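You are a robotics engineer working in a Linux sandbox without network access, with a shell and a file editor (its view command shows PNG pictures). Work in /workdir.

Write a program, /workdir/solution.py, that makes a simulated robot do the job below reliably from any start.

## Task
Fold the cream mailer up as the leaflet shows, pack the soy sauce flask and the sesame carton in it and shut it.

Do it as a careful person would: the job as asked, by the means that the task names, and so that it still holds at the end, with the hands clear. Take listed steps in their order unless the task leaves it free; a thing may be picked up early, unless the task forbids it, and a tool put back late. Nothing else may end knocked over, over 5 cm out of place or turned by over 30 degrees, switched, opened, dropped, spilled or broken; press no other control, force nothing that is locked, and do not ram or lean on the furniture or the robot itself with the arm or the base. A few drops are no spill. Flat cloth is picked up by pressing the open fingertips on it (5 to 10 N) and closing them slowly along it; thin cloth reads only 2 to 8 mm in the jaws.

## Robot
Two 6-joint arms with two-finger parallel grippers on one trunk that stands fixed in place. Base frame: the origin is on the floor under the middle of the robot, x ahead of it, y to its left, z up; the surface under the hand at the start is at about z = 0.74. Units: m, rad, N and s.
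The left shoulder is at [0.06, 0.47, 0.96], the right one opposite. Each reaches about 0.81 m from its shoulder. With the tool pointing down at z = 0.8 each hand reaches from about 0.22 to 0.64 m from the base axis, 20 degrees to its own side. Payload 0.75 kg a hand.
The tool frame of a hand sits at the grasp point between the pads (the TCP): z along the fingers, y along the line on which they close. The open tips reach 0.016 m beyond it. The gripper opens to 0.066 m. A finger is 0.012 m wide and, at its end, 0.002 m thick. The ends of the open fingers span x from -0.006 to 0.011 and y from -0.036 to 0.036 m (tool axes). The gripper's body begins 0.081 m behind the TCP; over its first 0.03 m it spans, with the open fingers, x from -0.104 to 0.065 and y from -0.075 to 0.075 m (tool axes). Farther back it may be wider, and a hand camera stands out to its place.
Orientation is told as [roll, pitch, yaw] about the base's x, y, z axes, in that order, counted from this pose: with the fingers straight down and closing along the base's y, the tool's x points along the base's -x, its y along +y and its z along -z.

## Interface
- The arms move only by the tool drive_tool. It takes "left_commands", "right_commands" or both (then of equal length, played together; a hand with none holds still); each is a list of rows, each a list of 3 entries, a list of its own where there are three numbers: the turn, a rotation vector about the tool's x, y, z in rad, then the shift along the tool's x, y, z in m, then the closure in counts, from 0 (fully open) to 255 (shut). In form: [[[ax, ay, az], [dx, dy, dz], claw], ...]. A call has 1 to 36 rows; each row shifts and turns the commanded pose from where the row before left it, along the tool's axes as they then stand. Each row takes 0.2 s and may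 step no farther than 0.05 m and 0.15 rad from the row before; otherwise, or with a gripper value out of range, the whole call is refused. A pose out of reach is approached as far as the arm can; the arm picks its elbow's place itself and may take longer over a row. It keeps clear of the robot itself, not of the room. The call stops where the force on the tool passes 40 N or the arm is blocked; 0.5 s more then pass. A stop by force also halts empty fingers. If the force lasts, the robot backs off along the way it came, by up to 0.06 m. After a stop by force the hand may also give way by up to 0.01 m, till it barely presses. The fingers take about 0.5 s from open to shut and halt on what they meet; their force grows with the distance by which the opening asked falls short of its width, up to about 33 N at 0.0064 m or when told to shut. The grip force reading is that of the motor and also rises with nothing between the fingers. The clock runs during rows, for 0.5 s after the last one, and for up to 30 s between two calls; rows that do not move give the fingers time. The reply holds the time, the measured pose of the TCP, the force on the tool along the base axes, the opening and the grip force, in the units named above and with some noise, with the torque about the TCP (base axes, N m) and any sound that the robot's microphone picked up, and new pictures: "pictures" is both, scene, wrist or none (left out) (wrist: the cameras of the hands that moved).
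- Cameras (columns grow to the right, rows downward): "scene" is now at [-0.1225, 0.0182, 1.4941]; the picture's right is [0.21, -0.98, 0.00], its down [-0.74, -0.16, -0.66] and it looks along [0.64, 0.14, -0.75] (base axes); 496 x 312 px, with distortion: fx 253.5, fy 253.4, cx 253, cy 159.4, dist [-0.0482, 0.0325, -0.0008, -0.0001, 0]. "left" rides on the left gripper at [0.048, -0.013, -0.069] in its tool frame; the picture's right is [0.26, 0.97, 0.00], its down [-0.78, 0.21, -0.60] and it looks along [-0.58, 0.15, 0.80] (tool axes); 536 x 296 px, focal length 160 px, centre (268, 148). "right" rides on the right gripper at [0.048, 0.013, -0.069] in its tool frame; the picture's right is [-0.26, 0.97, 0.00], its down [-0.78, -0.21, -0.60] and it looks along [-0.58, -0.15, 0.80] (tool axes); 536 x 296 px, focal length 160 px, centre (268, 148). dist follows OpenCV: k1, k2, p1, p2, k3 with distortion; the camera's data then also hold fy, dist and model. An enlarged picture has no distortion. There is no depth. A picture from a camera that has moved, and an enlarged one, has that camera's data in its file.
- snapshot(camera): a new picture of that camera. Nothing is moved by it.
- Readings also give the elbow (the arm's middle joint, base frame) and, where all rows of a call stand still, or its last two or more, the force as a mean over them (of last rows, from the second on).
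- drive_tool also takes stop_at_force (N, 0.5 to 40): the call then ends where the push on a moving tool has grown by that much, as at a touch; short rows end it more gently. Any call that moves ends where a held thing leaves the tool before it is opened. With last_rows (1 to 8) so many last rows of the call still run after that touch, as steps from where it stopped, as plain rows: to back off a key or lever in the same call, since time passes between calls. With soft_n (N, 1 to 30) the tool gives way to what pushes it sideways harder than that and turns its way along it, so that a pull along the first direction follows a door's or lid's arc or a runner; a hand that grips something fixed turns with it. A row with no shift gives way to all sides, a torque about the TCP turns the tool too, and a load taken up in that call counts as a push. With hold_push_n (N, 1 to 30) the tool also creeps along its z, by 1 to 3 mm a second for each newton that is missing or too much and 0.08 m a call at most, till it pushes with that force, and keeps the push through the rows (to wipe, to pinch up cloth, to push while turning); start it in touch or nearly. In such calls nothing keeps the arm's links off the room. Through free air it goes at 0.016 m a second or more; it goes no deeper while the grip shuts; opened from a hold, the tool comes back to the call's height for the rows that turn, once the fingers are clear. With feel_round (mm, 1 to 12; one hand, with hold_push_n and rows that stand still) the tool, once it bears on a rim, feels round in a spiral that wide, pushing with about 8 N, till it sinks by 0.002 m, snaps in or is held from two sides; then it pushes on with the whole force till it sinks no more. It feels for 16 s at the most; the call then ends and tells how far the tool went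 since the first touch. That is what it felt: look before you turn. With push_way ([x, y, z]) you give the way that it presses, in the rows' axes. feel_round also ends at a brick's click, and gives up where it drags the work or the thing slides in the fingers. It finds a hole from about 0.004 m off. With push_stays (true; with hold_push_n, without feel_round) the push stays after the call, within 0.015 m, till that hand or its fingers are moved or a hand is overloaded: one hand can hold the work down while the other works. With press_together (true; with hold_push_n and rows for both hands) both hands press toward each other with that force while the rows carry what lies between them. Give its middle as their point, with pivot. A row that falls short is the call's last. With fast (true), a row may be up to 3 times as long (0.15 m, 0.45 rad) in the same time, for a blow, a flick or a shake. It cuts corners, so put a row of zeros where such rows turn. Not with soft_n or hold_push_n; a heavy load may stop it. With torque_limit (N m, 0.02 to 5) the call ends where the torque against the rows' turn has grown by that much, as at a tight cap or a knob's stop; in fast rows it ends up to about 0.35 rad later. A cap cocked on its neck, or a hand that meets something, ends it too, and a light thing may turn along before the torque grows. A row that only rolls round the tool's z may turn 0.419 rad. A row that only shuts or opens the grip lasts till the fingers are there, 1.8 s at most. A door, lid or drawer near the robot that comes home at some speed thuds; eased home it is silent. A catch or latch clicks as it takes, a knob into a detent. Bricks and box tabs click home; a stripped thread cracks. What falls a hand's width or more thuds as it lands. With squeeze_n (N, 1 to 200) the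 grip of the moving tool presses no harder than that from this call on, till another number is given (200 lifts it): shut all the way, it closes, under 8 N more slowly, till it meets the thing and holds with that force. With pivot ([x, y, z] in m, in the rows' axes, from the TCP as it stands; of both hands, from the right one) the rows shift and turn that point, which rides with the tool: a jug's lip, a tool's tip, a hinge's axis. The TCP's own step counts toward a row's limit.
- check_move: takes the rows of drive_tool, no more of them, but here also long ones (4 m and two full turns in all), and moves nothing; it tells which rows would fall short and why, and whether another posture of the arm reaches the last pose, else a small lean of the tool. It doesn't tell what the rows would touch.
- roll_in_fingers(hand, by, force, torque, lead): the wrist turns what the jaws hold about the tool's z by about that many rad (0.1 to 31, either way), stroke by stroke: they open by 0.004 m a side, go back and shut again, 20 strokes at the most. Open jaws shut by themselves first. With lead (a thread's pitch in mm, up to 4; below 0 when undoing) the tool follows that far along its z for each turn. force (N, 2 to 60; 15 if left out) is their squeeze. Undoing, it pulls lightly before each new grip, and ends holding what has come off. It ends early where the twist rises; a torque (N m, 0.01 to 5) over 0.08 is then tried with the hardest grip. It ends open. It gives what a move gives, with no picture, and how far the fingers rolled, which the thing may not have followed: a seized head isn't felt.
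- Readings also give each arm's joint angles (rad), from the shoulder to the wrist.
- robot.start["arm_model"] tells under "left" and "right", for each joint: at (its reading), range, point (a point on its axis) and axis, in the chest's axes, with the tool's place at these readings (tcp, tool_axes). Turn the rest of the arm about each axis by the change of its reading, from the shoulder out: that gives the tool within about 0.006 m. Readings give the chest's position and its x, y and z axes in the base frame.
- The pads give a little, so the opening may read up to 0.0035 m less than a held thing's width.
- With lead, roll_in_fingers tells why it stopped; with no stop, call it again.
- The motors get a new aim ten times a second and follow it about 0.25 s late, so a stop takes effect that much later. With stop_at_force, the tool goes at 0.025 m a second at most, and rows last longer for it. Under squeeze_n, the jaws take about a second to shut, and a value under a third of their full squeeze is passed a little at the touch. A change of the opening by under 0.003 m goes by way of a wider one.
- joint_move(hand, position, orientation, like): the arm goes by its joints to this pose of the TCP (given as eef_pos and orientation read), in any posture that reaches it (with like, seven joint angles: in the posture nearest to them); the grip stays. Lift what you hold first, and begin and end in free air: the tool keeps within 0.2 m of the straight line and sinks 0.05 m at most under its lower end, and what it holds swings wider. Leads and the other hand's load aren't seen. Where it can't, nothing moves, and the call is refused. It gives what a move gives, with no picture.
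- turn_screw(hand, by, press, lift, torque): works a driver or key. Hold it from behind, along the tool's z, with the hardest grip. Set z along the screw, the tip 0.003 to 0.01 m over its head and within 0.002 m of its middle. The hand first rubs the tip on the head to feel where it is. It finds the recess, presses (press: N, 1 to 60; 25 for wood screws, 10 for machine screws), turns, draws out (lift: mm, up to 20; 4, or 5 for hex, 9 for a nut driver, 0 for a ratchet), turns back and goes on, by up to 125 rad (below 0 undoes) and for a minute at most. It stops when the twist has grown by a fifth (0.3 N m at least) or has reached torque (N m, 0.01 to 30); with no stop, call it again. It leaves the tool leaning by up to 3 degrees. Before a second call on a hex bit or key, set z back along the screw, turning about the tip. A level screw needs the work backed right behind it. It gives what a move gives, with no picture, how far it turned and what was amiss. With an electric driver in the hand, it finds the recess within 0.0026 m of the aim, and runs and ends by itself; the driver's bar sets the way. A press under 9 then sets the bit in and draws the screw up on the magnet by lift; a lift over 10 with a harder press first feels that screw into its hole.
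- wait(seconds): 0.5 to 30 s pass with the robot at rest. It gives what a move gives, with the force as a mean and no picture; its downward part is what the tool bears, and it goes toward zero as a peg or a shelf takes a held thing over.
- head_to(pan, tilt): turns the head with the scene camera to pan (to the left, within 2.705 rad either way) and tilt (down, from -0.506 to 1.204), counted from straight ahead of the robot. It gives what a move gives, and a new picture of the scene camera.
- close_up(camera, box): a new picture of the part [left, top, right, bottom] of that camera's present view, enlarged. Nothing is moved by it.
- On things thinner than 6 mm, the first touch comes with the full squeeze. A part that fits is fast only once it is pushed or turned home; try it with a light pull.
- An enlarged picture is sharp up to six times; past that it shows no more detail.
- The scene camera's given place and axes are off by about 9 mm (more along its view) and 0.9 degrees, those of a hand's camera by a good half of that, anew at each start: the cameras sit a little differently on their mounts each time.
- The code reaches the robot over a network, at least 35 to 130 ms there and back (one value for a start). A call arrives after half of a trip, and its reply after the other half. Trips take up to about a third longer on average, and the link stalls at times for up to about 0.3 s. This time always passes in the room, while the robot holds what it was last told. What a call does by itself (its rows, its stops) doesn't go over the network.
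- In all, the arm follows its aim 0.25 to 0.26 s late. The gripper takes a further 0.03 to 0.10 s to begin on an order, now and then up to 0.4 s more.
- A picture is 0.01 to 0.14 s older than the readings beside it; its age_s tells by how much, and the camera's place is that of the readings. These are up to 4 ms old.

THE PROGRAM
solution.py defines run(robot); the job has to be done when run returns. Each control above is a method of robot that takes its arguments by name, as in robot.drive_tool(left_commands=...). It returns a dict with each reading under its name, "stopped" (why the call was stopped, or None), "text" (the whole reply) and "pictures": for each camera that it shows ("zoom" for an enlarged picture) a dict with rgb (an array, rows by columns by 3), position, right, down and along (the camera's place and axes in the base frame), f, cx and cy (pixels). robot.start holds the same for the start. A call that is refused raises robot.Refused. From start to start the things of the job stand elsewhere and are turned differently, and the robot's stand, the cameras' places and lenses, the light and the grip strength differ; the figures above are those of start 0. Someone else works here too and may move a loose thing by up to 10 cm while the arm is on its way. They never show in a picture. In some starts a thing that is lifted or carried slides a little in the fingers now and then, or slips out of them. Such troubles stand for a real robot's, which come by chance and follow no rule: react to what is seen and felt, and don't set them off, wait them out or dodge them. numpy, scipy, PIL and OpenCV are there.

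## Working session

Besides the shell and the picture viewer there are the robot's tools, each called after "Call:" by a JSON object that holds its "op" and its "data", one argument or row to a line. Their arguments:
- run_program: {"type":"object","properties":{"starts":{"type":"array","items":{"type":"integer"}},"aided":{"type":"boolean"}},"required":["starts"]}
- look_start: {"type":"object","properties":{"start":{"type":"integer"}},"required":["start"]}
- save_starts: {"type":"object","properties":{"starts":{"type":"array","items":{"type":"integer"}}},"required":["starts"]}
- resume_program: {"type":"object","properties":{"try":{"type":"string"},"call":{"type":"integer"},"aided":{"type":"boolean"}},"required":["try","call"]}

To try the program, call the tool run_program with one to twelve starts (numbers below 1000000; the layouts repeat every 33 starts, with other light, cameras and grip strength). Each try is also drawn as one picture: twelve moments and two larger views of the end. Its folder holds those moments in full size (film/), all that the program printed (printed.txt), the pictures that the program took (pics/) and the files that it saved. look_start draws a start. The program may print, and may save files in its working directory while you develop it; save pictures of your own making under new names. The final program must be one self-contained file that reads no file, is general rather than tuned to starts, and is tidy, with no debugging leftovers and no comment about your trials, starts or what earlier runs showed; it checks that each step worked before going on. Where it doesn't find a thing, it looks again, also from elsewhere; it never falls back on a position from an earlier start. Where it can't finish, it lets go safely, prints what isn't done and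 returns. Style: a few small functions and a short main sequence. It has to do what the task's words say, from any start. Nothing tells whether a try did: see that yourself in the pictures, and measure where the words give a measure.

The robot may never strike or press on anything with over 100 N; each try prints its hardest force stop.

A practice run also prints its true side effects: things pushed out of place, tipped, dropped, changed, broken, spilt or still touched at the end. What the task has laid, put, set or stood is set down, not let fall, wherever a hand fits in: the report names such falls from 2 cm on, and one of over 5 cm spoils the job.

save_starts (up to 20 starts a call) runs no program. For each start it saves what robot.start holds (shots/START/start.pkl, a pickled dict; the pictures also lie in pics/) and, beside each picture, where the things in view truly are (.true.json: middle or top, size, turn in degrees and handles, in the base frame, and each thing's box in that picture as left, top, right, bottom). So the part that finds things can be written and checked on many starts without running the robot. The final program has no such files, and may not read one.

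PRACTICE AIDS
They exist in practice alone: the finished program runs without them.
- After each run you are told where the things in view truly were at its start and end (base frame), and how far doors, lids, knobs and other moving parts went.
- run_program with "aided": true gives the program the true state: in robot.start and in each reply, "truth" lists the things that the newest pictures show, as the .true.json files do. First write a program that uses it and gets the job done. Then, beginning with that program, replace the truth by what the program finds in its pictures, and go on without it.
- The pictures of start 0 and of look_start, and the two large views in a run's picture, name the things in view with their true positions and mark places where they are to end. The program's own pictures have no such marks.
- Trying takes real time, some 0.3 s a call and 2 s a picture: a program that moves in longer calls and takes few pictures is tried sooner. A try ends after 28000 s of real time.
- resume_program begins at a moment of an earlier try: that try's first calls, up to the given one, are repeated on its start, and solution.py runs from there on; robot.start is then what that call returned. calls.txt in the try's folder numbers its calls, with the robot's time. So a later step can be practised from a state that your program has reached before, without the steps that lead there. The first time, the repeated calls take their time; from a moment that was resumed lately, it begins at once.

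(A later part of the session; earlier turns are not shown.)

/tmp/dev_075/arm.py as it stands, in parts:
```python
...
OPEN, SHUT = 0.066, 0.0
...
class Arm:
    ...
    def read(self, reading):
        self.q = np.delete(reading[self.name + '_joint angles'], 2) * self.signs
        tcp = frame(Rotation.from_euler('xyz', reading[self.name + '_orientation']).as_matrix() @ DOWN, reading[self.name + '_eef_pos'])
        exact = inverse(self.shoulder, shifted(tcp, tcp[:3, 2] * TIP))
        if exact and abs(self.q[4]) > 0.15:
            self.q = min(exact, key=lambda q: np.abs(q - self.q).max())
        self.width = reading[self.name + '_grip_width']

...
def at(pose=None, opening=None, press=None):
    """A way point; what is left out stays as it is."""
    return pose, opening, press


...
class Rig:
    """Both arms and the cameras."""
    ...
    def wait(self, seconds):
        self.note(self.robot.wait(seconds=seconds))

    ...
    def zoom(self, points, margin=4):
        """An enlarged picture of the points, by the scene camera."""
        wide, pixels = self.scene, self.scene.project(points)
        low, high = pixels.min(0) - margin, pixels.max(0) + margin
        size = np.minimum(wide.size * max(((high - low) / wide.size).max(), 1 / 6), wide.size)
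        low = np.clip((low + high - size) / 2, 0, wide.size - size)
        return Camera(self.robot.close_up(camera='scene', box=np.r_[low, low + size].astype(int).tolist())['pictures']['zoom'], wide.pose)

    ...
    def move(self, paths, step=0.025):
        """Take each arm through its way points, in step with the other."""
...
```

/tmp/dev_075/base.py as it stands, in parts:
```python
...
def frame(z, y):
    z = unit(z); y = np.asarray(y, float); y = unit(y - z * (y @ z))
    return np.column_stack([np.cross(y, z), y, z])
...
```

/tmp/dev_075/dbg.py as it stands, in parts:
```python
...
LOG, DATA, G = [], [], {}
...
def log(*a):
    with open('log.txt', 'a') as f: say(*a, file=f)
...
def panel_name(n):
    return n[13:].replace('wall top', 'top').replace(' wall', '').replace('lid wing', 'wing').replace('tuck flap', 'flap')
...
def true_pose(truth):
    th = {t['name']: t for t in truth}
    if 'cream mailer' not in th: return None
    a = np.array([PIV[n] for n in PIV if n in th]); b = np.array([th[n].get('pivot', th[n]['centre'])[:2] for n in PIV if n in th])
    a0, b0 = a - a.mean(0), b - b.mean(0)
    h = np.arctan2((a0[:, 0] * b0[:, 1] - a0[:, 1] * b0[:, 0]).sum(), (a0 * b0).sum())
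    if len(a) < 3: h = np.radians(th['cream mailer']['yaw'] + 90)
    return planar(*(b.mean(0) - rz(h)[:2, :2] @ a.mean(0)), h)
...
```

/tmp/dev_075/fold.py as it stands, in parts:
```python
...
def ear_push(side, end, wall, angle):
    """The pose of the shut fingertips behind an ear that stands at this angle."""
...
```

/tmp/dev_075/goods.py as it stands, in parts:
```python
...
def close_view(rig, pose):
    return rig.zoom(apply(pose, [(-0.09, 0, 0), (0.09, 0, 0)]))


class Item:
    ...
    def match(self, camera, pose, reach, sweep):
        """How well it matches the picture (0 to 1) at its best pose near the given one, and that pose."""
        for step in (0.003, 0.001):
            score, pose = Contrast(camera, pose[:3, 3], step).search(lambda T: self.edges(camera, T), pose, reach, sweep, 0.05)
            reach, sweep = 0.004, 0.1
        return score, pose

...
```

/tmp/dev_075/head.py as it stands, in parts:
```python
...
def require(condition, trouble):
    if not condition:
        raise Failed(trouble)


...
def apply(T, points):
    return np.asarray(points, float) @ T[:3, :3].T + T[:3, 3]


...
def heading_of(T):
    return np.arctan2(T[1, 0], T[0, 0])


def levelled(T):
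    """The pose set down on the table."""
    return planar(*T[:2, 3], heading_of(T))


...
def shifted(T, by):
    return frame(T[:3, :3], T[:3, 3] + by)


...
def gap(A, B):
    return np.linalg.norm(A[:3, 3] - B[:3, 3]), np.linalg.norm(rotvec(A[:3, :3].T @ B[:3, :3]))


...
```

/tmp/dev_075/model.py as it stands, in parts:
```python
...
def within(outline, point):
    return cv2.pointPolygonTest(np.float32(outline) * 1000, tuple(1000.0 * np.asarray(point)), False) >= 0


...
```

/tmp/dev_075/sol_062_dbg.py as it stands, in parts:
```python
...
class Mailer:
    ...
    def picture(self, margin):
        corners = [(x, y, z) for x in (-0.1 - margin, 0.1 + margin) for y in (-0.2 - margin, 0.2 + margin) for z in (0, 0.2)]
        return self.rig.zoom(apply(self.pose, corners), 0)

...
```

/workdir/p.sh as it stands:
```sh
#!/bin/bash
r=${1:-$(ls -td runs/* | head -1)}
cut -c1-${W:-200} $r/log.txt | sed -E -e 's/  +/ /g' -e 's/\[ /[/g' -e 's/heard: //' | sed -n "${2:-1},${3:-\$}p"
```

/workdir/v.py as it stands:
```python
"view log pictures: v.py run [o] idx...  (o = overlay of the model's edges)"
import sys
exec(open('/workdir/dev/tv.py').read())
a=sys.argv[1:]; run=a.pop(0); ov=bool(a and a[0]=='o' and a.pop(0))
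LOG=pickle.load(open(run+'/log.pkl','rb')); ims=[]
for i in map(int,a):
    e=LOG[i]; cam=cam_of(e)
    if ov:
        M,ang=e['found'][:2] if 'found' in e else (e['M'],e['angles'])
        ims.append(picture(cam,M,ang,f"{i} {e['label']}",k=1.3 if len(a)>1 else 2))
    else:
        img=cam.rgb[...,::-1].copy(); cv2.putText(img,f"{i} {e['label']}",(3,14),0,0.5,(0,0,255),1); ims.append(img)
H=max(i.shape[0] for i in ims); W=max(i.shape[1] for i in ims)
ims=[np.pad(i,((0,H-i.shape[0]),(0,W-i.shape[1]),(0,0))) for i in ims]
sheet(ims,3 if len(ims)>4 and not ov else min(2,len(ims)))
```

```bash
cd /workdir && W=200 ./p.sh runs/076_start464 | grep -v "held thing left" | sed -n '/^4[3-9] /,/^58 /p' | cut -c1-160; cat dev/goods.py; python3 v.py runs/076_start464 46 47 48 49 50 51
```

```text
43 latch:1189 368s d=-1,-2,-0.4 t0 ri=100 rt=80 | L-17,93,23 w8.2 R-22,-97,5 w9.8 click, click
44 latch:1191 370s d=-1,-2,-0.4 t0 | L-17,93,23 w8.2 R-21,-98,5 w12.8 
45 LOOK roll_right_side:1291 374s d=-1,-0,-0.3 t0 | fit 0.90 
46 LOOK bring_box:1296 374s d=-1,-0,-0.3 t0 | fit 0.91 
47 LOOK packed:1360 374s d=-1,-0,-0.3 t0 | fit 0.91 
48 flask find 378s d=-1,-0,-0.2 t0 | 0.45 err 9,-3,-1 z0.748 t0 
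49 flask lies_at 385s d=-1,-0,-0.3 t0 | 0.49 err -2,0,-1 z0.748 t0 
50 flask lies_at 385s d=-1,-0,-0.3 t0 | 0.45 err -2,-3,0 z0.748 t0 
## pack: the soy sauce flask is not where it was
51 before let_go 385s d=-1,-0,-0.3 t0 | 
52 LOOK bring_box:1296 400s d=-1,-0,-0.2 t0 | fit 0.90 
53 LOOK packed:1360 400s d=-1,-0,-0.2 t0 | fit 0.90 
54 flask find 403s d=-1,-0,-0.1 t0 | 0.45 err 9,-3,-1 z0.748 t0 
55 flask lies_at 409s d=-1,-0,-0.3 t0 | 0.52 err -2,-1,-1 z0.748 t0 
56 flask lies_at 409s d=-1,-0,-0.3 t0 | 0.45 err -2,-3,1 z0.748 t0 
## pack: the soy sauce flask is not where it was
57 before let_go 409s d=-1,-0,-0.3 t0 | 
58 LOOK bring_box:1296 424s d=-1,-0,-0.2 t0 | fit 0.90 

# ---------------------------------------------------------------- finding the goods

BOARD = 0.008
AREA, AREA_SIZE, CELL = np.array([0.17, -0.55]), (0.58, 0.85), 0.003


def colour_map(camera, height):
    """The table from above: its brightness and its log green/red and blue/green, each against the wood's."""
    view, seen = top_view(camera, AREA, AREA_SIZE, CELL, TABLE + height)
    logs = np.log(view + 4)
    colours = np.dstack([logs[..., 0], np.diff(logs)])
    wooden = seen & (colours[..., 1] < -0.09) & (colours[..., 2] < -0.2)
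    return (colours - np.median(colours[wooden], 0)).transpose(2, 0, 1)


def find_board(rig):
    """The corners of the yellow board."""
    bright, green, blue = colour_map(rig.view(), BOARD)
    yellow = cv2.morphologyEx(np.uint8((bright > -0.5) & (green > 0.025) & (blue < -0.08)), cv2.MORPH_OPEN, np.ones((3, 3)))
    count, labels, stats, _ = cv2.connectedComponentsWithStats(cv2.dilate(yellow, np.ones((15, 15))))
    require(count > 1, 'the board was not found')
    cells = np.argwhere(yellow & (labels == 1 + stats[1:, cv2.CC_STAT_AREA].argmax()))
    return AREA + CELL * cv2.boxPoints(cv2.minAreaRect(np.float32(cells)))


def close_view(rig, pose):
    return rig.zoom(apply(pose, [(-0.09, 0, 0), (0.09, 0, 0)]))


class Item:
    """A flat thing with a white label and a patch of strong colour. Its frame: origin under its middle, x along it."""

    def __init__(self, name, outline, label, height, coloured, patch, off_middle):
        self.name, self.height = name, height
        self.coloured, self.patch = coloured, patch     # the patch's colour test and its area
        self.off_middle = off_middle                    # how far from the middle the patch may lie
        self.outline, self.label = ([np.c_[v, np.zeros(len(v))] for v in zip(*around(loop, 0.005))] for loop in (outline, label))

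    def edges(self, camera, T):
        """Its edge points as the camera sees them, with their tangents and their normals toward the darker side."""
        points, normals = self.outline
        far = ((apply(np.linalg.inv(T), camera.pose[:3, 3]) - points) * normals).sum(1) < 0
        points = np.r_[points + np.outer(np.where(far, self.height - 0.002, 0.002), UP), self.label[0] + self.height * UP]
        normals = np.r_[-normals, self.label[1]] @ T[:3, :3].T
        return apply(T, points), np.cross(UP, normals), normals

    def match(self, camera, pose, reach, sweep):
        """How well it matches the picture (0 to 1) at its best pose near the given one, and that pose."""
        for step in (0.003, 0.001):
            score, pose = Contrast(camera, pose[:3, 3], step).search(lambda T: self.edges(camera, T), pose, reach, sweep, 0.05)
            reach, sweep = 0.004, 0.1
        return score, pose

    def lies_at(self, camera, pose):
        score, seen = self.match(camera, pose, 0.018, 0.2)
        return score > 0.26 and gap(seen, pose)[0] < 0.009

    def spots(self, camera):
        """The three places where its colour shows most."""
        patches = cv2.GaussianBlur(np.float32(self.coloured(*colour_map(camera, BOARD + self.height))), (0, 0), 0.008 / CELL)
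        for _ in range(3):
            row, column = np.unravel_index(patches.argmax(), patches.shape)
            cv2.circle(patches, (int(column), int(row)), int(0.06 / CELL), 0, -1)
            yield shifted(planar(*(AREA + CELL * np.array([row, column])), 0), BOARD * UP)

    def find(self, rig):
        """Its pose on the board or on the table. Where the scene camera does not show it, the right hand's camera looks from above."""
        board = find_board(rig)
        for place in (None, (0.36, -0.28), (0.45, -0.15), (0.33, -0.1)):
            if place:
                rig.jump(rig.right, tool((*place, 0.95), lean(27, 60), UP))
            wide = rig.hand_view(rig.right) if place else rig.view()
            for spot in self.spots(wide):
                camera = wide if place else close_view(rig, spot)
                score, pose = self.match(camera, spot, self.off_middle, np.pi)
                if not within(board, pose[:2, 3]):
                    score, pose = self.match(camera, levelled(pose), 0.015, 0.1)
                if score > 0.33:
                    return pose
        raise Failed(f'the {self.name} was not found')


def red(bright, green, blue):
    return (bright > -0.7) & (green < -0.3) & (blue > -0.2)


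def orange(bright, green, blue):
    return (bright > -0.3) & (green < -0.04) & (blue < -0.17)


FLASK = Item('soy sauce flask', whole([(-0.0595, 0.024), (0.03, 0.024), (0.03, 0.008), (0.0595, 0.01)]),
             rectangle(-0.048, -0.0185, 0.016, 0.0185), 0.022, red, 0.00035, 0.063)
CARTON = Item('sesame carton', rectangle(-0.0425, -0.026, 0.0425, 0.026),
              [(-0.0095 + 0.018 * np.cos(a), -0.018 * np.sin(a)) for a in np.arange(20) * np.pi / 10], 0.02, orange, 0.0042, 0.045)
```

View /tmp/a.png

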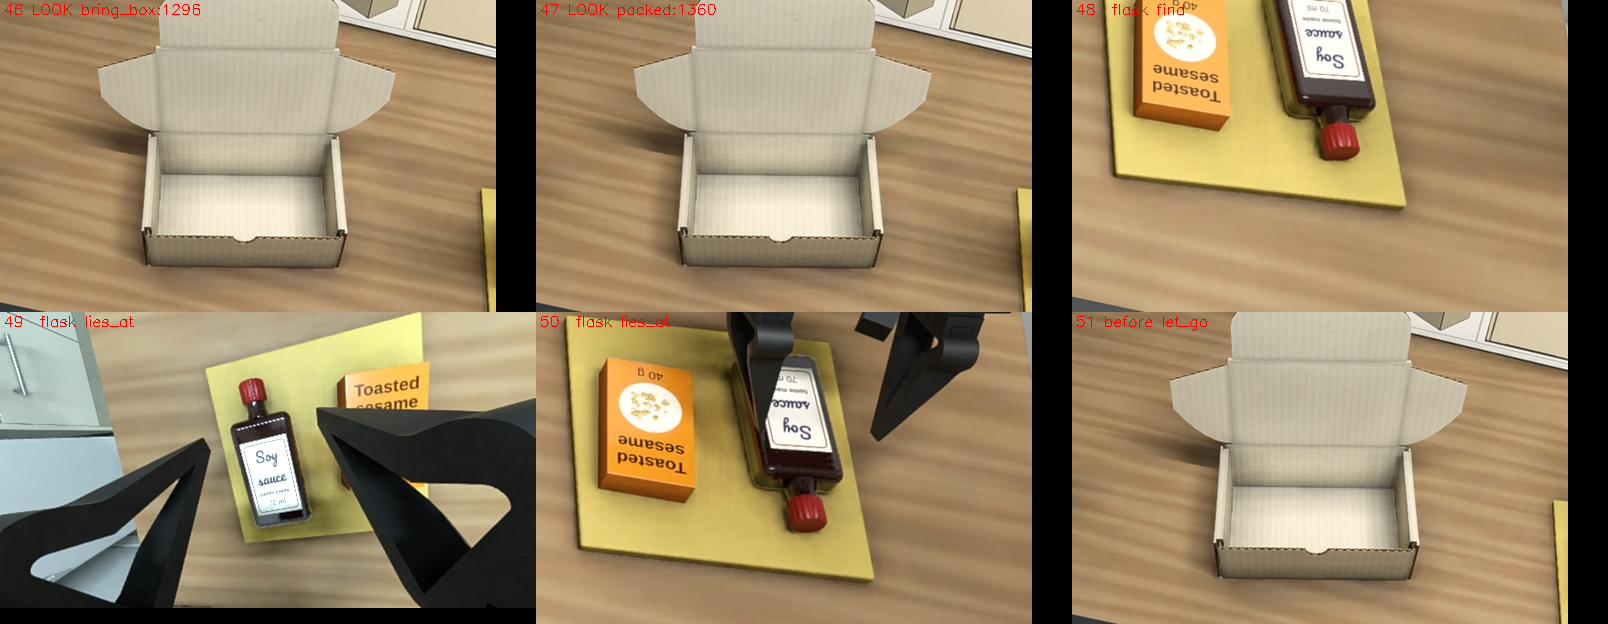

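```bash
cd /workdir && python3 - <<'E'
def sub(f,old,new):
    s=open('dev/'+f).read(); assert s.count(old)==1,(f,old); open('dev/'+f,'w').write(s.replace(old,new))
sub('goods.py',"""def close_view(rig, pose):
    return rig.zoom(apply(pose, [(-0.09, 0, 0), (0.09, 0, 0)]))
""","""def close_view(rig, pose, reach=0.09):
    return rig.zoom(apply(pose, [(-reach, 0, 0), (reach, 0, 0)]))
""")
sub('goods.py',"""                camera = wide if place else close_view(rig, spot)
                score, pose = self.match(camera, spot, self.off_middle, np.pi)
                if not within(board, pose[:2, 3]):
                    score, pose = self.match(camera, levelled(pose), 0.015, 0.1)
""","""                pose = self.match(wide if place else close_view(rig, spot, 0.13), spot, self.off_middle, np.pi)[1]
                pose = pose if within(board, pose[:2, 3]) else levelled(pose)
                score, pose = self.match(wide if place else close_view(rig, pose), pose, 0.015, 0.1)
""")
E
W=200 ./p.sh runs/076_start504 | grep -v "held thing left" | grep -v "latch:\|roll:" | sed -n '1,12p;/^3[89] /,/^13[0-9] /p' | cut -c1-150 | head -90
```

```text
0 LOOK calibrate:882 5s d=-0,-0,-0.0 t0 | L-94,224,261 w66.1 fit 0.99 
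1 LOOK calibrate:891 31s d=-0,0,0.0 t0 | L-92,226,261 w66.1 fit 0.99 
2 LOOK calibrate:882 31s d=-0,-0,0.0 t0 | L-82,223,262 w66.1 fit 0.98 
3 LOOK calibrate:891 57s d=-0,-0,-0.0 t0 | L-84,225,262 w66.1 fit 0.99 
 place [0.487 0.177] -12.0 ease 0.20 clear 0.014 from 0.33
 place [0.427 0.16 ] -11.0 ease 0.16 clear 0.013 from 0.24
 place [0.418 0.08 ] 12.0 ease 0.17 clear 0.008 from 0.22
4 LOOK take_wall_by_ear:989 57s d=-0,0,-0.0 t0 | L-84,225,262 w66.1 fit 0.99 lbe?1 b?-0 
 place [0.463 0.307] 34.0 ease 0.15 clear 0.009 from 0.05
5 draw_blank:979 72s d=-12,18,4.3 t0 | L4,230,5 w0.0 
6 draw_blank:980 74s d=-12,19,4.5 t0 | L1,233,105 w0.0 
7 LOOK draw_blank:982 74s d=-0,0,-0.1 t0 | L30,213,105 w0.0 fit 0.99 
38 take_wall:1238 316s d=-1,-0,-0.3 t0 | L-36,95,95 w33.6 
39 LOOK take_wall:1238 316s d=-1,-1,-0.3 t0 | L-37,95,95 w33.6 fit 0.78 
40 take_wall:1239 320s d=-1,-2,-0.3 t0 | L-14,93,25 w8.6 
41 LOOK take_wall:1242 320s d=-1,-1,-0.1 t0 | L-15,94,25 w8.6 fit 0.81 
42 fold_right_ears:1254 324s d=17,-63,25.2 t1 | L-36,17,133 w8.6 
43 LOOK fold_right_ears:1256 324s d=-0,-1,-0.0 t1 | L-14,94,25 w8.6 fit 0.73 
44 LOOK fold_right_ears:1260 341s d=-1,-0,-0.3 t2 rbe=83 | L-14,94,26 w8.6 R18,-164,93 w0.0 fit 0.69 rbe?110 
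## roll_right_side: the right front ear does not give way
45 before let_go 358s d=2,-30,13.8 t3 rfe=17 | L-33,58,131 w8.5 R15,-198,198 w0.0 
46 LOOK raise_right_side:1269 376s d=-1,-0,0.1 t0 | fit 0.73 ro?95 
47 take_wall:1238 381s d=-1,-0,0.1 t0 | L-34,97,97 w33.6 
48 relocate 381s d=-1,-0,0.1 t0 | L-34,97,97 w33.6 fit 0.61 
49 LOOK take_wall:1238 381s d=-2,-2,0.0 t0 | L-34,95,97 w33.6 fit 0.62 rbe?109 rfe?-1 
50 take_wall:1239 388s d=-1,-0,-0.3 t0 | L-13,95,26 w8.4 
51 LOOK take_wall:1242 388s d=-2,-2,0.2 t0 | L-14,93,26 w8.4 fit 0.63 rbe?110 rfe?-2 
## roll_right_side: the right wall is not doubled
78 before let_go 432s d=-1,-3,0.4 t0 | L-13,91,25 w8.4 R-15,-96,30 w12.6 
79 LOOK raise_right_side:1269 448s d=-1,-1,-0.4 t0 | fit 0.91 ro?0 
80 take_wall:1238 452s d=-1,-1,0.1 t0 | L-33,94,99 w33.3 
81 LOOK take_wall:1238 452s d=-1,-1,0.1 t0 | L-33,94,99 w33.3 fit 0.74 rbe?110 
82 take_wall:1239 456s d=-0,-2,-0.0 t0 | L-15,93,27 w8.4 
83 LOOK take_wall:1242 456s d=-1,-0,0.1 t0 | L-15,94,27 w8.4 fit 0.80 rbe?110 
84 fold_right_ears:1254 459s d=1,-0,0.0 t0 | L-13,94,134 w8.4 
85 LOOK fold_right_ears:1256 459s d=0,-1,-0.1 t0 | L-14,94,27 w8.4 fit 0.74 rbe?110 
86 LOOK fold_right_ears:1260 478s d=0,-1,-0.2 t1 | L-14,94,27 w8.4 R20,-165,94 w0.2 fit 0.66 rbe?105 
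87 LOOK fold_right_ears:1260 495s d=0,-1,-0.2 t1 rfe=88 | L-13,93,27 w8.4 R-17,-161,98 w0.2 fit 0.68 rfe?88 rbe?105 
88 fold_right_ears:1263 502s d=1,2,0.4 t1 ri=8 rt=9 ro=39 | L-15,97,-87 w8.4 R-23,-175,-35 w4.0 
99 LOOK roll_right_side:1291 527s d=-2,-1,0.2 t0 | fit 0.92 
100 LOOK bring_box:1296 527s d=-2,-1,0.3 t0 | fit 0.94 
101 LOOK packed:1360 527s d=-2,-1,0.3 t0 | fit 0.94 
102 flask find 531s d=-3,-1,0.2 t0 | 0.53 err -3,-1,-2 z0.748 t0 
103 flask lies_at 537s d=-2,-1,0.3 t0 | 0.58 err -1,3,0 z0.748 t0 
104 LOOK put:1349 542s d=-2,-1,0.2 t0 | fit 0.94 
105 put:1349 546s d=-2,-1,0.2 t0 | R-19,5,103 w52.6 
106 LOOK put:1350 546s d=-3,-0,0.1 t0 | R-19,5,103 w52.6 fit 0.83 
107 put:1352 549s d=-1,-1,0.4 t1 | R2,6,23 w52.6 
108 put:1354 550s d=0,-2,1.3 t0 | R4,7,24 w63.6 
109 put:1355 553s d=-0,-2,1.4 t0 | R-14,-146,101 w63.6 
110 LOOK packed:1360 553s d=-3,-1,0.2 t0 | R-20,-144,101 w63.6 fit 0.88 
111 LOOK bring_box:1296 553s d=-3,-1,0.2 t0 | R-20,-144,101 w63.6 fit 0.90 
112 LOOK packed:1360 553s d=-3,-1,0.2 t0 | R-20,-144,101 w63.6 fit 0.89 
113 carton find 558s d=-3,-1,0.1 t0 | 0.70 err -2,1,0 z0.748 t0 
114 carton lies_at 562s d=-3,-1,-0.1 t0 | 0.29 err -3,5,-2 z0.748 t0 
115 LOOK put:1349 567s d=-3,-1,0.1 t0 | fit 0.88 
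116 put:1349 571s d=-3,-1,0.1 t0 | R-18,4,102 w50.6 
117 LOOK put:1350 571s d=-2,-1,0.1 t0 | R-18,4,102 w50.6 fit 0.86 
118 put:1352 573s d=-2,-1,0.1 t0 | R1,4,42 w50.6 
119 put:1354 575s d=-2,-1,0.1 t0 | R3,7,42 w61.6 
120 put:1355 578s d=-2,-1,0.1 t0 | R-15,-147,102 w61.6 
121 LOOK packed:1360 578s d=-3,-1,-0.1 t0 | R-16,-147,102 w61.6 fit 0.90 
122 LOOK fold_wings_and_flap:1424 578s d=-3,-1,-0.1 t0 | R-16,-147,102 w61.6 fit 0.89 
123 LOOK bring_box:1296 578s d=-3,-1,-0.1 t0 | R-15,-147,102 w61.6 fit 0.88 
124 LOOK take_lid:1080 584s d=-3,-1,0.0 t0 | L63,173,177 w65.5 R-16,-147,103 w61.6 fit 0.89 
125 LOOK fold_wings_and_flap:1429 590s d=-4,-1,-0.3 t3 | L70,64,129 w2.3 R-18,-147,104 w61.6 fit 0.84 
126 LOOK fold_wings_and_flap:1432 614s d=-3,-0,-0.2 t0 rw=172 | L59,175,150 w39.8 R66,-51,120 w7.9 fit 0.84 rw?102 
127 LOOK crease_flap:1417 628s d=-0,-1,-0.1 t0 li=7 lw=-7 fl=64 | L30,158,196 w34.9 R63,-51,116 w7.8 fit 0.78 fl?65 rw?102 
## fold_wings_and_flap: the left wing is not folded
128 before let_go 648s d=12,-35,4.1 t0 lw=26 li=3 | L75,61,135 w0.2 R82,-81,113 w8.0 
129 relocate 664s d=-1,-10,9.4 t0 lw=10 li=-1 | fit 0.54 
130 relocate 664s d=-1,-10,9.4 t0 | fit 0.50 
```

```bash
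cd /workdir && W=200 ./p.sh runs/076_start504 | grep -v "held thing left" | sed -n '/^126 /,/^143 /p' | cut -c1-150; python3 v.py runs/076_start504 45 46 122 125 126 127 128 133 138
```

```text
126 LOOK fold_wings_and_flap:1432 614s d=-3,-0,-0.2 t0 rw=172 | L59,175,150 w39.8 R66,-51,120 w7.9 fit 0.84 rw?102 
127 LOOK crease_flap:1417 628s d=-0,-1,-0.1 t0 li=7 lw=-7 fl=64 | L30,158,196 w34.9 R63,-51,116 w7.8 fit 0.78 fl?65 rw?102 
## fold_wings_and_flap: the left wing is not folded
128 before let_go 648s d=12,-35,4.1 t0 lw=26 li=3 | L75,61,135 w0.2 R82,-81,113 w8.0 
129 relocate 664s d=-1,-10,9.4 t0 lw=10 li=-1 | fit 0.54 
130 relocate 664s d=-1,-10,9.4 t0 | fit 0.50 
131 relocate 664s d=-18,-1,0.1 t0 | fit 0.53 
132 LOOK fold_wings_and_flap:1424 664s d=-17,0,-0.1 t0 | fit 0.53 fl?54 li?5 
133 relocate 672s d=-17,-0,-0.3 t0 rw=104 | L65,173,180 w66.2 fit 0.61 
134 LOOK take_lid:1080 672s d=-1,-0,-0.2 t0 | L81,173,180 w66.2 fit 0.68 f?108 
135 LOOK take_lid:1080 677s d=0,-0,-0.0 t0 | L66,173,181 w66.2 fit 0.69 f?108 
136 LOOK fold_wings_and_flap:1429 682s d=-3,-0,-0.5 t5 li=4 | L73,66,132 w2.5 fit 0.82 f?108 li?0 
137 FAILED fold_wing:1396 682s d=-3,-0,-0.5 t5 | L73,66,132 w2.5 
## fold_wings_and_flap: the right arm cannot reach [0.577 -0.068 0.905]
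138 before let_go 682s d=-3,-0,-0.4 t5 | L73,66,132 w2.5 
139 LOOK fold_wings_and_flap:1424 699s d=0,-0,-0.1 t0 li=0 | fit 0.75 
140 LOOK take_lid:1080 705s d=0,-0,-0.2 t0 | L63,173,179 w65.9 fit 0.75 f?109 
141 LOOK fold_wings_and_flap:1429 710s d=-2,-0,-0.2 t2 | L69,63,131 w1.9 fit 0.80 f?110 
142 FAILED fold_wing:1396 710s d=-2,-0,-0.2 t2 | L69,63,131 w1.9 
## fold_wings_and_flap: the right arm cannot reach [0.574 -0.069 0.905]
143 before let_go 710s d=-2,-0,-0.2 t2 | L69,63,131 w1.9 
```

View /tmp/a.png

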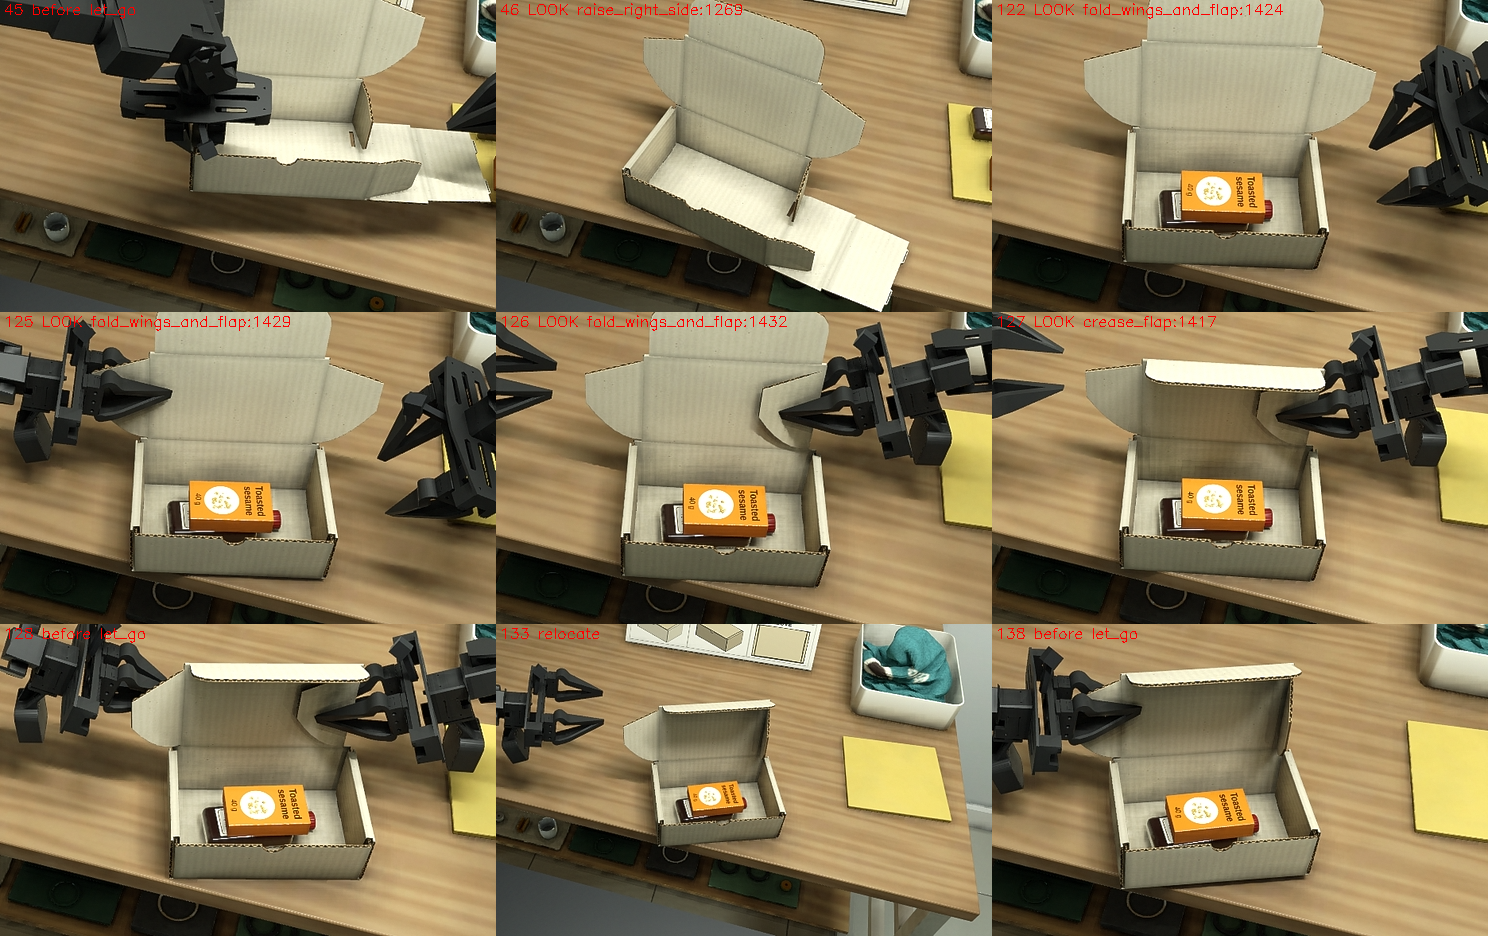

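```bash
cd /workdir && cat > dev/e7.py <<'E'

def probe(tag, arm, crease):
    rig, box = G['rig'], G['box']
    cam = box.picture(0); truth = G['truth']
    T = G['W'] @ true_pose(truth); th = {t['name']: t for t in truth}
    M0 = G['M0']; d = np.linalg.inv(M0) @ frame(T[:3, :3], (*T[:2, 3], M0[2, 3])); inv = np.linalg.inv(M0 @ d)
    a = {panel_name(t['name']): t['now'] for t in truth if 'now' in t}
    other = rig.arms[arm is rig.left]
    o = np.linalg.inv(M0) @ other.pose @ np.linalg.inv(G['O0']) @ M0
    log('  P', tag, 'crease %.0f' % a.get(crease, -99), 'box %.0f,%.0f,%.1f' % (*d[:2, 3] * 1000, np.degrees(heading_of(d))), 'byhand %.0f,%.0f,%.1f' % (*o[:2, 3] * 1000, np.degrees(heading_of(o))),
        'tip %.0f,%.0f,%.0f' % tuple(1000 * (inv @ arm.pose)[:3, 3]), 'short %.0f,%.0f' % tuple(1000 * (M0[:3, :3].T @ (arm.aim - arm.pose)[:3, 3])[:2]),
        'w %.1f %.1f' % (1000 * arm.width, 1000 * other.width), 'f%.0f b%.0f l%.0f' % (a.get('front', -1), a.get('back', -1), a.get('lid', -1)))
    LOG.append(dict(label='P ' + tag, cam=dict(cam.__dict__), M=box.pose, angles=dict(box.angles), truth=truth, W=G.get('W')))
_fold_ear = fold_ear
def fold_ear(rig, arm, M, end, wall):
    if arm.name == 'left': return _fold_ear(rig, arm, M, end, wall)
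    def push(angle, out=0.0, up=0.0):
        return M @ shifted(ear_push(arm.name, end, wall, angle), (0, arm.side * out, up))
    G['M0'], G['O0'] = M, rig.left.pose
    rig.move({arm: [at(push(-28, 0.04, 0.07), SHUT), push(-28, 0.03, 0.01), push(-28)]})
    probe('%s -28' % end, arm, 'right %s ear' % end)
    for angle in range(-10, 156, 15):
        rig.move({arm: [push(angle)]})
        probe('%s %d' % (end, angle), arm, 'right %s ear' % end)
    short = gap(arm.pose, arm.aim)[0]
    rig.wait(7)
    rig.move({arm: [push(angle) for angle in (140, 120, 95, 70)] + [push(70, 0.05, 0.07)]})
    require(short < 0.024, f'the {arm.name} {end} ear does not give way')
_insist = Rig.insist
def insist(self, arm, path):
    if sys._getframe(1).f_code.co_name != 'fold_wing': return _insist(self, arm, path)
    G['M0'], G['O0'] = G['box'].pose, self.arms[arm is self.left].pose
    probe('wing -10', arm, arm.name + ' wing')
    for k, p in enumerate(path):
        _insist(self, arm, [p]); probe('wing %d' % (15 + 15 * k), arm, arm.name + ' wing')
Rig.insist = insist
E
./build.sh dbg.py e7.py
```

```text
(no output)
```

Call:
{"op": "run_program", "data": {
  "starts": [504,330,435],
  "aided": true
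}}

```text
start 504: the program ran to its end; ended at 724 s after 496 calls; force stops 1, the hardest at 40 N; side effects: none; picture: runs/077_start504/film.png
truly, at the start (base frame, m): cream mailer middle [0.471, 0.287, 0.741], turned -64.0 degrees; soy sauce flask middle [0.619, -0.222, 0.759], turned -172.0 degrees; cream mailer inside top [0.474, 0.289, 0.743], turned -64.0 degrees; sesame carton middle [0.533, -0.233, 0.758], turned -179.0 degrees; cream mailer front wall middle [0.388, 0.248, 0.741], turned to 0.0 degrees (shut 90.0, open 0.0); cream mailer left front ear middle [0.336, 0.357, 0.741], turned to -0.0 degrees (shut 90.0, open 0.0); cream mailer left outer wall middle [0.414, 0.406, 0.741], turned to -0.0 degrees (shut 90.0, open 0.0); cream mailer right front ear middle [0.441, 0.139, 0.741], turned to -0.0 degrees (shut 90.0, open 0.0); cream mailer left wall top middle [0.398, 0.44, 0.741], turned to 0.0 degrees (shut 90.0, open 0.0); cream mailer left inner wall middle [0.382, 0.472, 0.741], turned to 0.0 degrees (shut 90.0, open 0.0); cream mailer back wall middle [0.554, 0.328, 0.741], turned to -0.0 degrees (shut 90.0, open 0.0); cream mailer right outer wall middle [0.528, 0.169, 0.741], turned to -0.0 degrees (shut 90.0, open 0.0); cream mailer left back ear middle [0.5, 0.436, 0.741], turned to 0.0 degrees (shut 90.0, open 0.0); cream mailer right wall top middle [0.544, 0.135, 0.741], turned to 0.0 degrees (shut 90.0, open 0.0); cream mailer right back ear middle [0.606, 0.218, 0.741], turned to 0.0 degrees (shut 90.0, open 0.0); cream mailer right inner wall middle [0.56, 0.103, 0.741], turned to 0.0 degrees (shut 90.0, open 0.0)
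truly, at the end (base frame, m): cream mailer middle [0.394, 0.07, 0.741], turned -68.0 degrees; soy sauce flask middle [0.389, 0.068, 0.754], turned -153.0 degrees; sesame carton middle [0.392, 0.069, 0.775], turned -156.0 degrees; cream mailer left lid wing middle [0.415, 0.199, 0.866], turned to 5.6 degrees (shut 90.0, open 0.0); cream mailer left wall top middle [0.359, 0.159, 0.809], turned to 82.0 degrees (shut 90.0, open 0.0); cream mailer left outer wall middle [0.358, 0.162, 0.775], turned to 89.6 degrees (shut 90.0, open 0.0); cream mailer left inner wall middle [0.36, 0.155, 0.776], turned to 97.3 degrees (shut 90.0, open 0.0); cream mailer left front ear middle [0.326, 0.145, 0.776], turned to 89.5 degrees (shut 90.0, open 0.0); cream mailer tuck flap middle [0.439, 0.088, 0.938], turned to 64.0 degrees (shut 90.0, open 0.0); cream mailer lid middle [0.459, 0.096, 0.866], turned to 0.6 degrees (shut 90.0, open 0.0)
truly, parts that move: cream mailer front wall turns from 90 (shut) to 0 (open) degrees: 0 at the start, -0.1 to 143.3 on the way, 84.6 at the end; cream mailer left front ear turns from 90 (shut) to 0 (open) degrees: -0 at the start, -15 to 156.7 on the way, 89.5 at the end; cream mailer left outer wall turns from 90 (shut) to 0 (open) degrees: -0 at the start, -0 to 90.4 on the way, 89.6 at the end; cream mailer right front ear turns from 90 (shut) to 0 (open) degrees: -0 at the start, -14.6 to 143.7 on the way, 89.5 at the end; cream mailer left wall top turns from 90 (shut) to 0 (open) degrees: 0 at the start, -0.1 to 91.1 on the way, 82 at the end; cream mailer left inner wall turns from 90 (shut) to 0 (open) degrees: 0 at the start, 0 to 109.5 on the way, 97.3 at the end; cream mailer back wall turns from 90 (shut) to 0 (open) degrees: -0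 at the start, -0 to 143.2 on the way, 84.8 at the end; cream mailer right outer wall turns from 90 (shut) to 0 (open) degrees: -0 at the start, -0.6 to 90.1 on the way, 89.6 at the end
37 roll_left_side: a move was stopped: stopped in row 2 (right hand): the force on the tool passed its limit at 4
163 fold_wings_and_flap: the left wing is not folded
168 fold_wings_and_flap: the right arm cannot reach [ 0.537 -0.005  0.875]
173 fold_wings_and_flap: the right arm cannot reach [ 0.536 -0.004  0.875]
178 fold_wings_and_flap: the right arm cannot reach [ 0.561 -0.069  0.905]
183 fold_wings_and_flap: the right arm cannot reach [ 0.56  -0.068  0.905]
184 Not done: shutting the mailer (the right arm cannot reach [ 0.56  -0.068  0.905]).

start 330: the program ran to its end; ended at 620 s after 411 calls; force stops 1, the hardest at 40 N; side effects: none; picture: runs/077_start330/film.png
truly, at the start (base frame, m): cream mailer middle [0.381, 0.134, 0.741], turned -63.0 degrees; soy sauce flask middle [0.408, -0.181, 0.759], turned -7.0 degrees; cream mailer inside top [0.385, 0.136, 0.743], turned -63.0 degrees; sesame carton middle [0.494, -0.194, 0.758], turned -14.0 degrees; yellow board middle [0.449, -0.191, 0.744], turned -10.0 degrees; cream mailer front wall middle [0.299, 0.092, 0.741], turned to 0.0 degrees (shut 90.0, open 0.0); cream mailer right inner wall middle [0.474, -0.049, 0.741], turned to 0.0 degrees (shut 90.0, open 0.0); cream mailer right front ear middle [0.355, -0.015, 0.741], turned to -0.0 degrees (shut 90.0, open 0.0); cream mailer left front ear middle [0.245, 0.201, 0.741], turned to -0.0 degrees (shut 90.0, open 0.0); cream mailer left outer wall middle [0.322, 0.252, 0.741], turned to -0.0 degrees (shut 90.0, open 0.0); cream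 mailer back wall middle [0.464, 0.176, 0.741], turned to -0.0 degrees (shut 90.0, open 0.0); cream mailer right wall top middle [0.458, -0.016, 0.741], turned to 0.0 degrees (shut 90.0, open 0.0); cream mailer right outer wall middle [0.441, 0.016, 0.741], turned to -0.0 degrees (shut 90.0, open 0.0); cream mailer left wall top middle [0.305, 0.285, 0.741], turned to 0.0 degrees (shut 90.0, open 0.0); cream mailer left back ear middle [0.408, 0.284, 0.741], turned to 0.0 degrees (shut 90.0, open 0.0); cream mailer right back ear middle [0.517, 0.067, 0.741], turned to 0.0 degrees (shut 90.0, open 0.0)
truly, at the end (base frame, m): cream mailer middle [0.335, 0.118, 0.741], turned -73.0 degrees; soy sauce flask middle [0.339, 0.119, 0.754], turned -163.0 degrees; cream mailer inside top [0.338, 0.119, 0.743], turned -73.0 degrees; sesame carton middle [0.341, 0.117, 0.775], turned 18.0 degrees; cream mailer left wall top middle [0.308, 0.209, 0.809], turned to 79.3 degrees (shut 90.0, open 0.0); cream mailer left outer wall middle [0.307, 0.212, 0.775], turned to 89.7 degrees (shut 90.0, open 0.0); cream mailer left inner wall middle [0.309, 0.206, 0.777], turned to 100.0 degrees (shut 90.0, open 0.0); cream mailer left lid wing middle [0.312, 0.197, 0.782], turned to 101.2 degrees (shut 90.0, open 0.0); cream mailer left front ear middle [0.273, 0.199, 0.776], turned to 89.5 degrees (shut 90.0, open 0.0); cream mailer lid middle [0.335, 0.118, 0.806], turned to 91.2 degrees (shut 90.0, open 0.0); cream mailer back wall middle [0.391, 0.135, 0.775], turned to 91.1 degrees (shut 90.0, open 0.0); yellow board middle [0.449, -0.191, 0.744], turned -10.0 degrees; cream mailer tuck flap middle [0.28, 0.102, 0.774], turned to 88.3 degrees (shut 90.0, open 0.0); cream mailer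 front wall middle [0.275, 0.1, 0.775], turned to 84.3 degrees (shut 90.0, open 0.0)
truly, parts that move: cream mailer front wall turns from 90 (shut) to 0 (open) degrees: 0 at the start, 0 to 143.6 on the way, 84.3 at the end; cream mailer right inner wall turns from 90 (shut) to 0 (open) degrees: 0 at the start, 0 to 109.6 on the way, 90.3 at the end; cream mailer right front ear turns from 90 (shut) to 0 (open) degrees: -0 at the start, -15.4 to 141.8 on the way, 89.5 at the end; cream mailer left front ear turns from 90 (shut) to 0 (open) degrees: -0 at the start, -14.9 to 160.2 on the way, 89.5 at the end; cream mailer left outer wall turns from 90 (shut) to 0 (open) degrees: -0 at the start, -0 to 90.3 on the way, 89.7 at the end; cream mailer back wall turns from 90 (shut) to 0 (open) degrees: -0 at the start, -0 to 143.4 on the way, 91.1 at the end; cream mailer right wall top turns from 90 (shut) to 0 (open) degrees: 0 at the start, -0.6 to 89.6 on the way, 89 at the end; cream mailer right outer wall turns from 90 (shut) to 0 (open) degrees: -0 at the start, -0.4 to 90.5 on the way, 89.6 at the end
14 raise_wall: a move was stopped: stopped in row 4 (left hand): the force on the tool passed its limit at 40 N (

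start 435: the program ran to its end; ended at 593 s after 385 calls; force stops 0; side effects: none; picture: runs/077_start435/film.png
truly, at the start (base frame, m): cream mailer middle [0.353, 0.266, 0.741], turned -65.0 degrees; soy sauce flask middle [0.357, -0.133, 0.759], turned -113.0 degrees; cream mailer inside top [0.357, 0.268, 0.743], turned -65.0 degrees; sesame carton middle [0.323, -0.212, 0.758], turned -120.0 degrees; cream mailer back wall middle [0.437, 0.305, 0.741], turned to -0.0 degrees (shut 90.0, open 0.0); cream mailer lid middle [0.52, 0.344, 0.741], turned to -0.0 degrees (shut 90.0, open 0.0); cream mailer right back ear middle [0.487, 0.195, 0.741], turned to 0.0 degrees (shut 90.0, open 0.0); cream mailer left back ear middle [0.384, 0.414, 0.741], turned to 0.0 degrees (shut 90.0, open 0.0); cream mailer right outer wall middle [0.409, 0.146, 0.741], turned to -0.0 degrees (shut 90.0, open 0.0); cream mailer right lid wing middle [0.567, 0.242, 0.741], turned to 0.0 degrees (shut 90.0, open 0.0); cream mailer left outer wall middle [0.297, 0.385, 0.741], turned to -0.0 degrees (shut 90.0, open 0.0); cream mailer left lid wing middle [0.472, 0.445, 0.741], turned to 0.0 degrees (shut 90.0, open 0.0); cream mailer front wall middle [0.27, 0.227, 0.741], turned to 0.0 degrees (shut 90.0, open 0.0); cream mailer right wall top middle [0.425, 0.113, 0.741], turned to 0.0 degrees (shut 90.0, open 0.0); cream mailer left wall top middle [0.282, 0.419, 0.741], turned to 0.0 degrees (shut 90.0, open 0.0); cream mailer tuck flap middle [0.599, 0.381, 0.741], turned to 0.0 degrees (shut 90.0, open 0.0)
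truly, at the end (base frame, m): cream mailer middle [0.333, 0.112, 0.741], turned -75.0 degrees; soy sauce flask middle [0.338, 0.112, 0.754], turned -166.0 degrees; sesame carton middle [0.34, 0.112, 0.775], turned -165.0 degrees; cream mailer left wall top middle [0.308, 0.203, 0.809], turned to 82.2 degrees (shut 90.0, open 0.0); cream mailer left outer wall middle [0.307, 0.207, 0.775], turned to 89.6 degrees (shut 90.0, open 0.0); cream mailer left inner wall middle [0.309, 0.2, 0.776], turned to 97.1 degrees (shut 90.0, open 0.0); cream mailer left lid wing middle [0.313, 0.191, 0.782], turned to 101.2 degrees (shut 90.0, open 0.0); cream mailer left front ear middle [0.274, 0.194, 0.776], turned to 89.6 degrees (shut 90.0, open 0.0); yellow board middle [0.338, -0.17, 0.744], turned -116.0 degrees; cream mailer lid middle [0.334, 0.112, 0.806], turned to 91.2 degrees (shut 90.0, open 0.0); cream mailer back wall middle [0.39, 0.127, 0.775], turned to 91.1 degrees (shut 90.0, open 0.0); cream mailer tuck flap middle [0.279, 0.097, 0.774], turned to 88.4 degrees (shut 90.0, open 0.0); cream mailer front wall middle [0.274, 0.095, 0.775], turned to 85.2 degrees (shut 90.0, open 0.0)
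truly, parts that move: cream mailer back wall turns from 90 (shut) to 0 (open) degrees: -0 at the start, -0 to 146.9 on the way, 91.1 at the end; cream mailer lid turns from 90 (shut) to 0 (open) degrees: -0 at the start, -2.1 to 91.2 on the way, 91.2 at the end; cream mailer right back ear turns from 90 (shut) to 0 (open) degrees: 0 at the start, -25.7 to 148.7 on the way, 89.5 at the end; cream mailer left back ear turns from 90 (shut) to 0 (open) degrees: 0 at the start, -24.3 to 150.6 on the way, 89.5 at the end; cream mailer right outer wall turns from 90 (shut) to 0 (open) degrees: -0 at the start, -0 to 90.4 on the way, 89.6 at the end; cream mailer right lid wing turns from 90 (shut) to 0 (open) degrees: 0 at the start, 0 to 172 on the way, 103.2 at the end; cream mailer left outer wall turns from 90 (shut) to 0 (open) degrees: -0 at the start, -0 to 90.3 on the way, 89.6 at the end; cream mailer left lid wing turns from 90 (shut) to 0 (open) degrees: 0 at the start, -14.4 to 172 on the way, 101.2 at the end
90 pack: the sesame carton is not where it was
```

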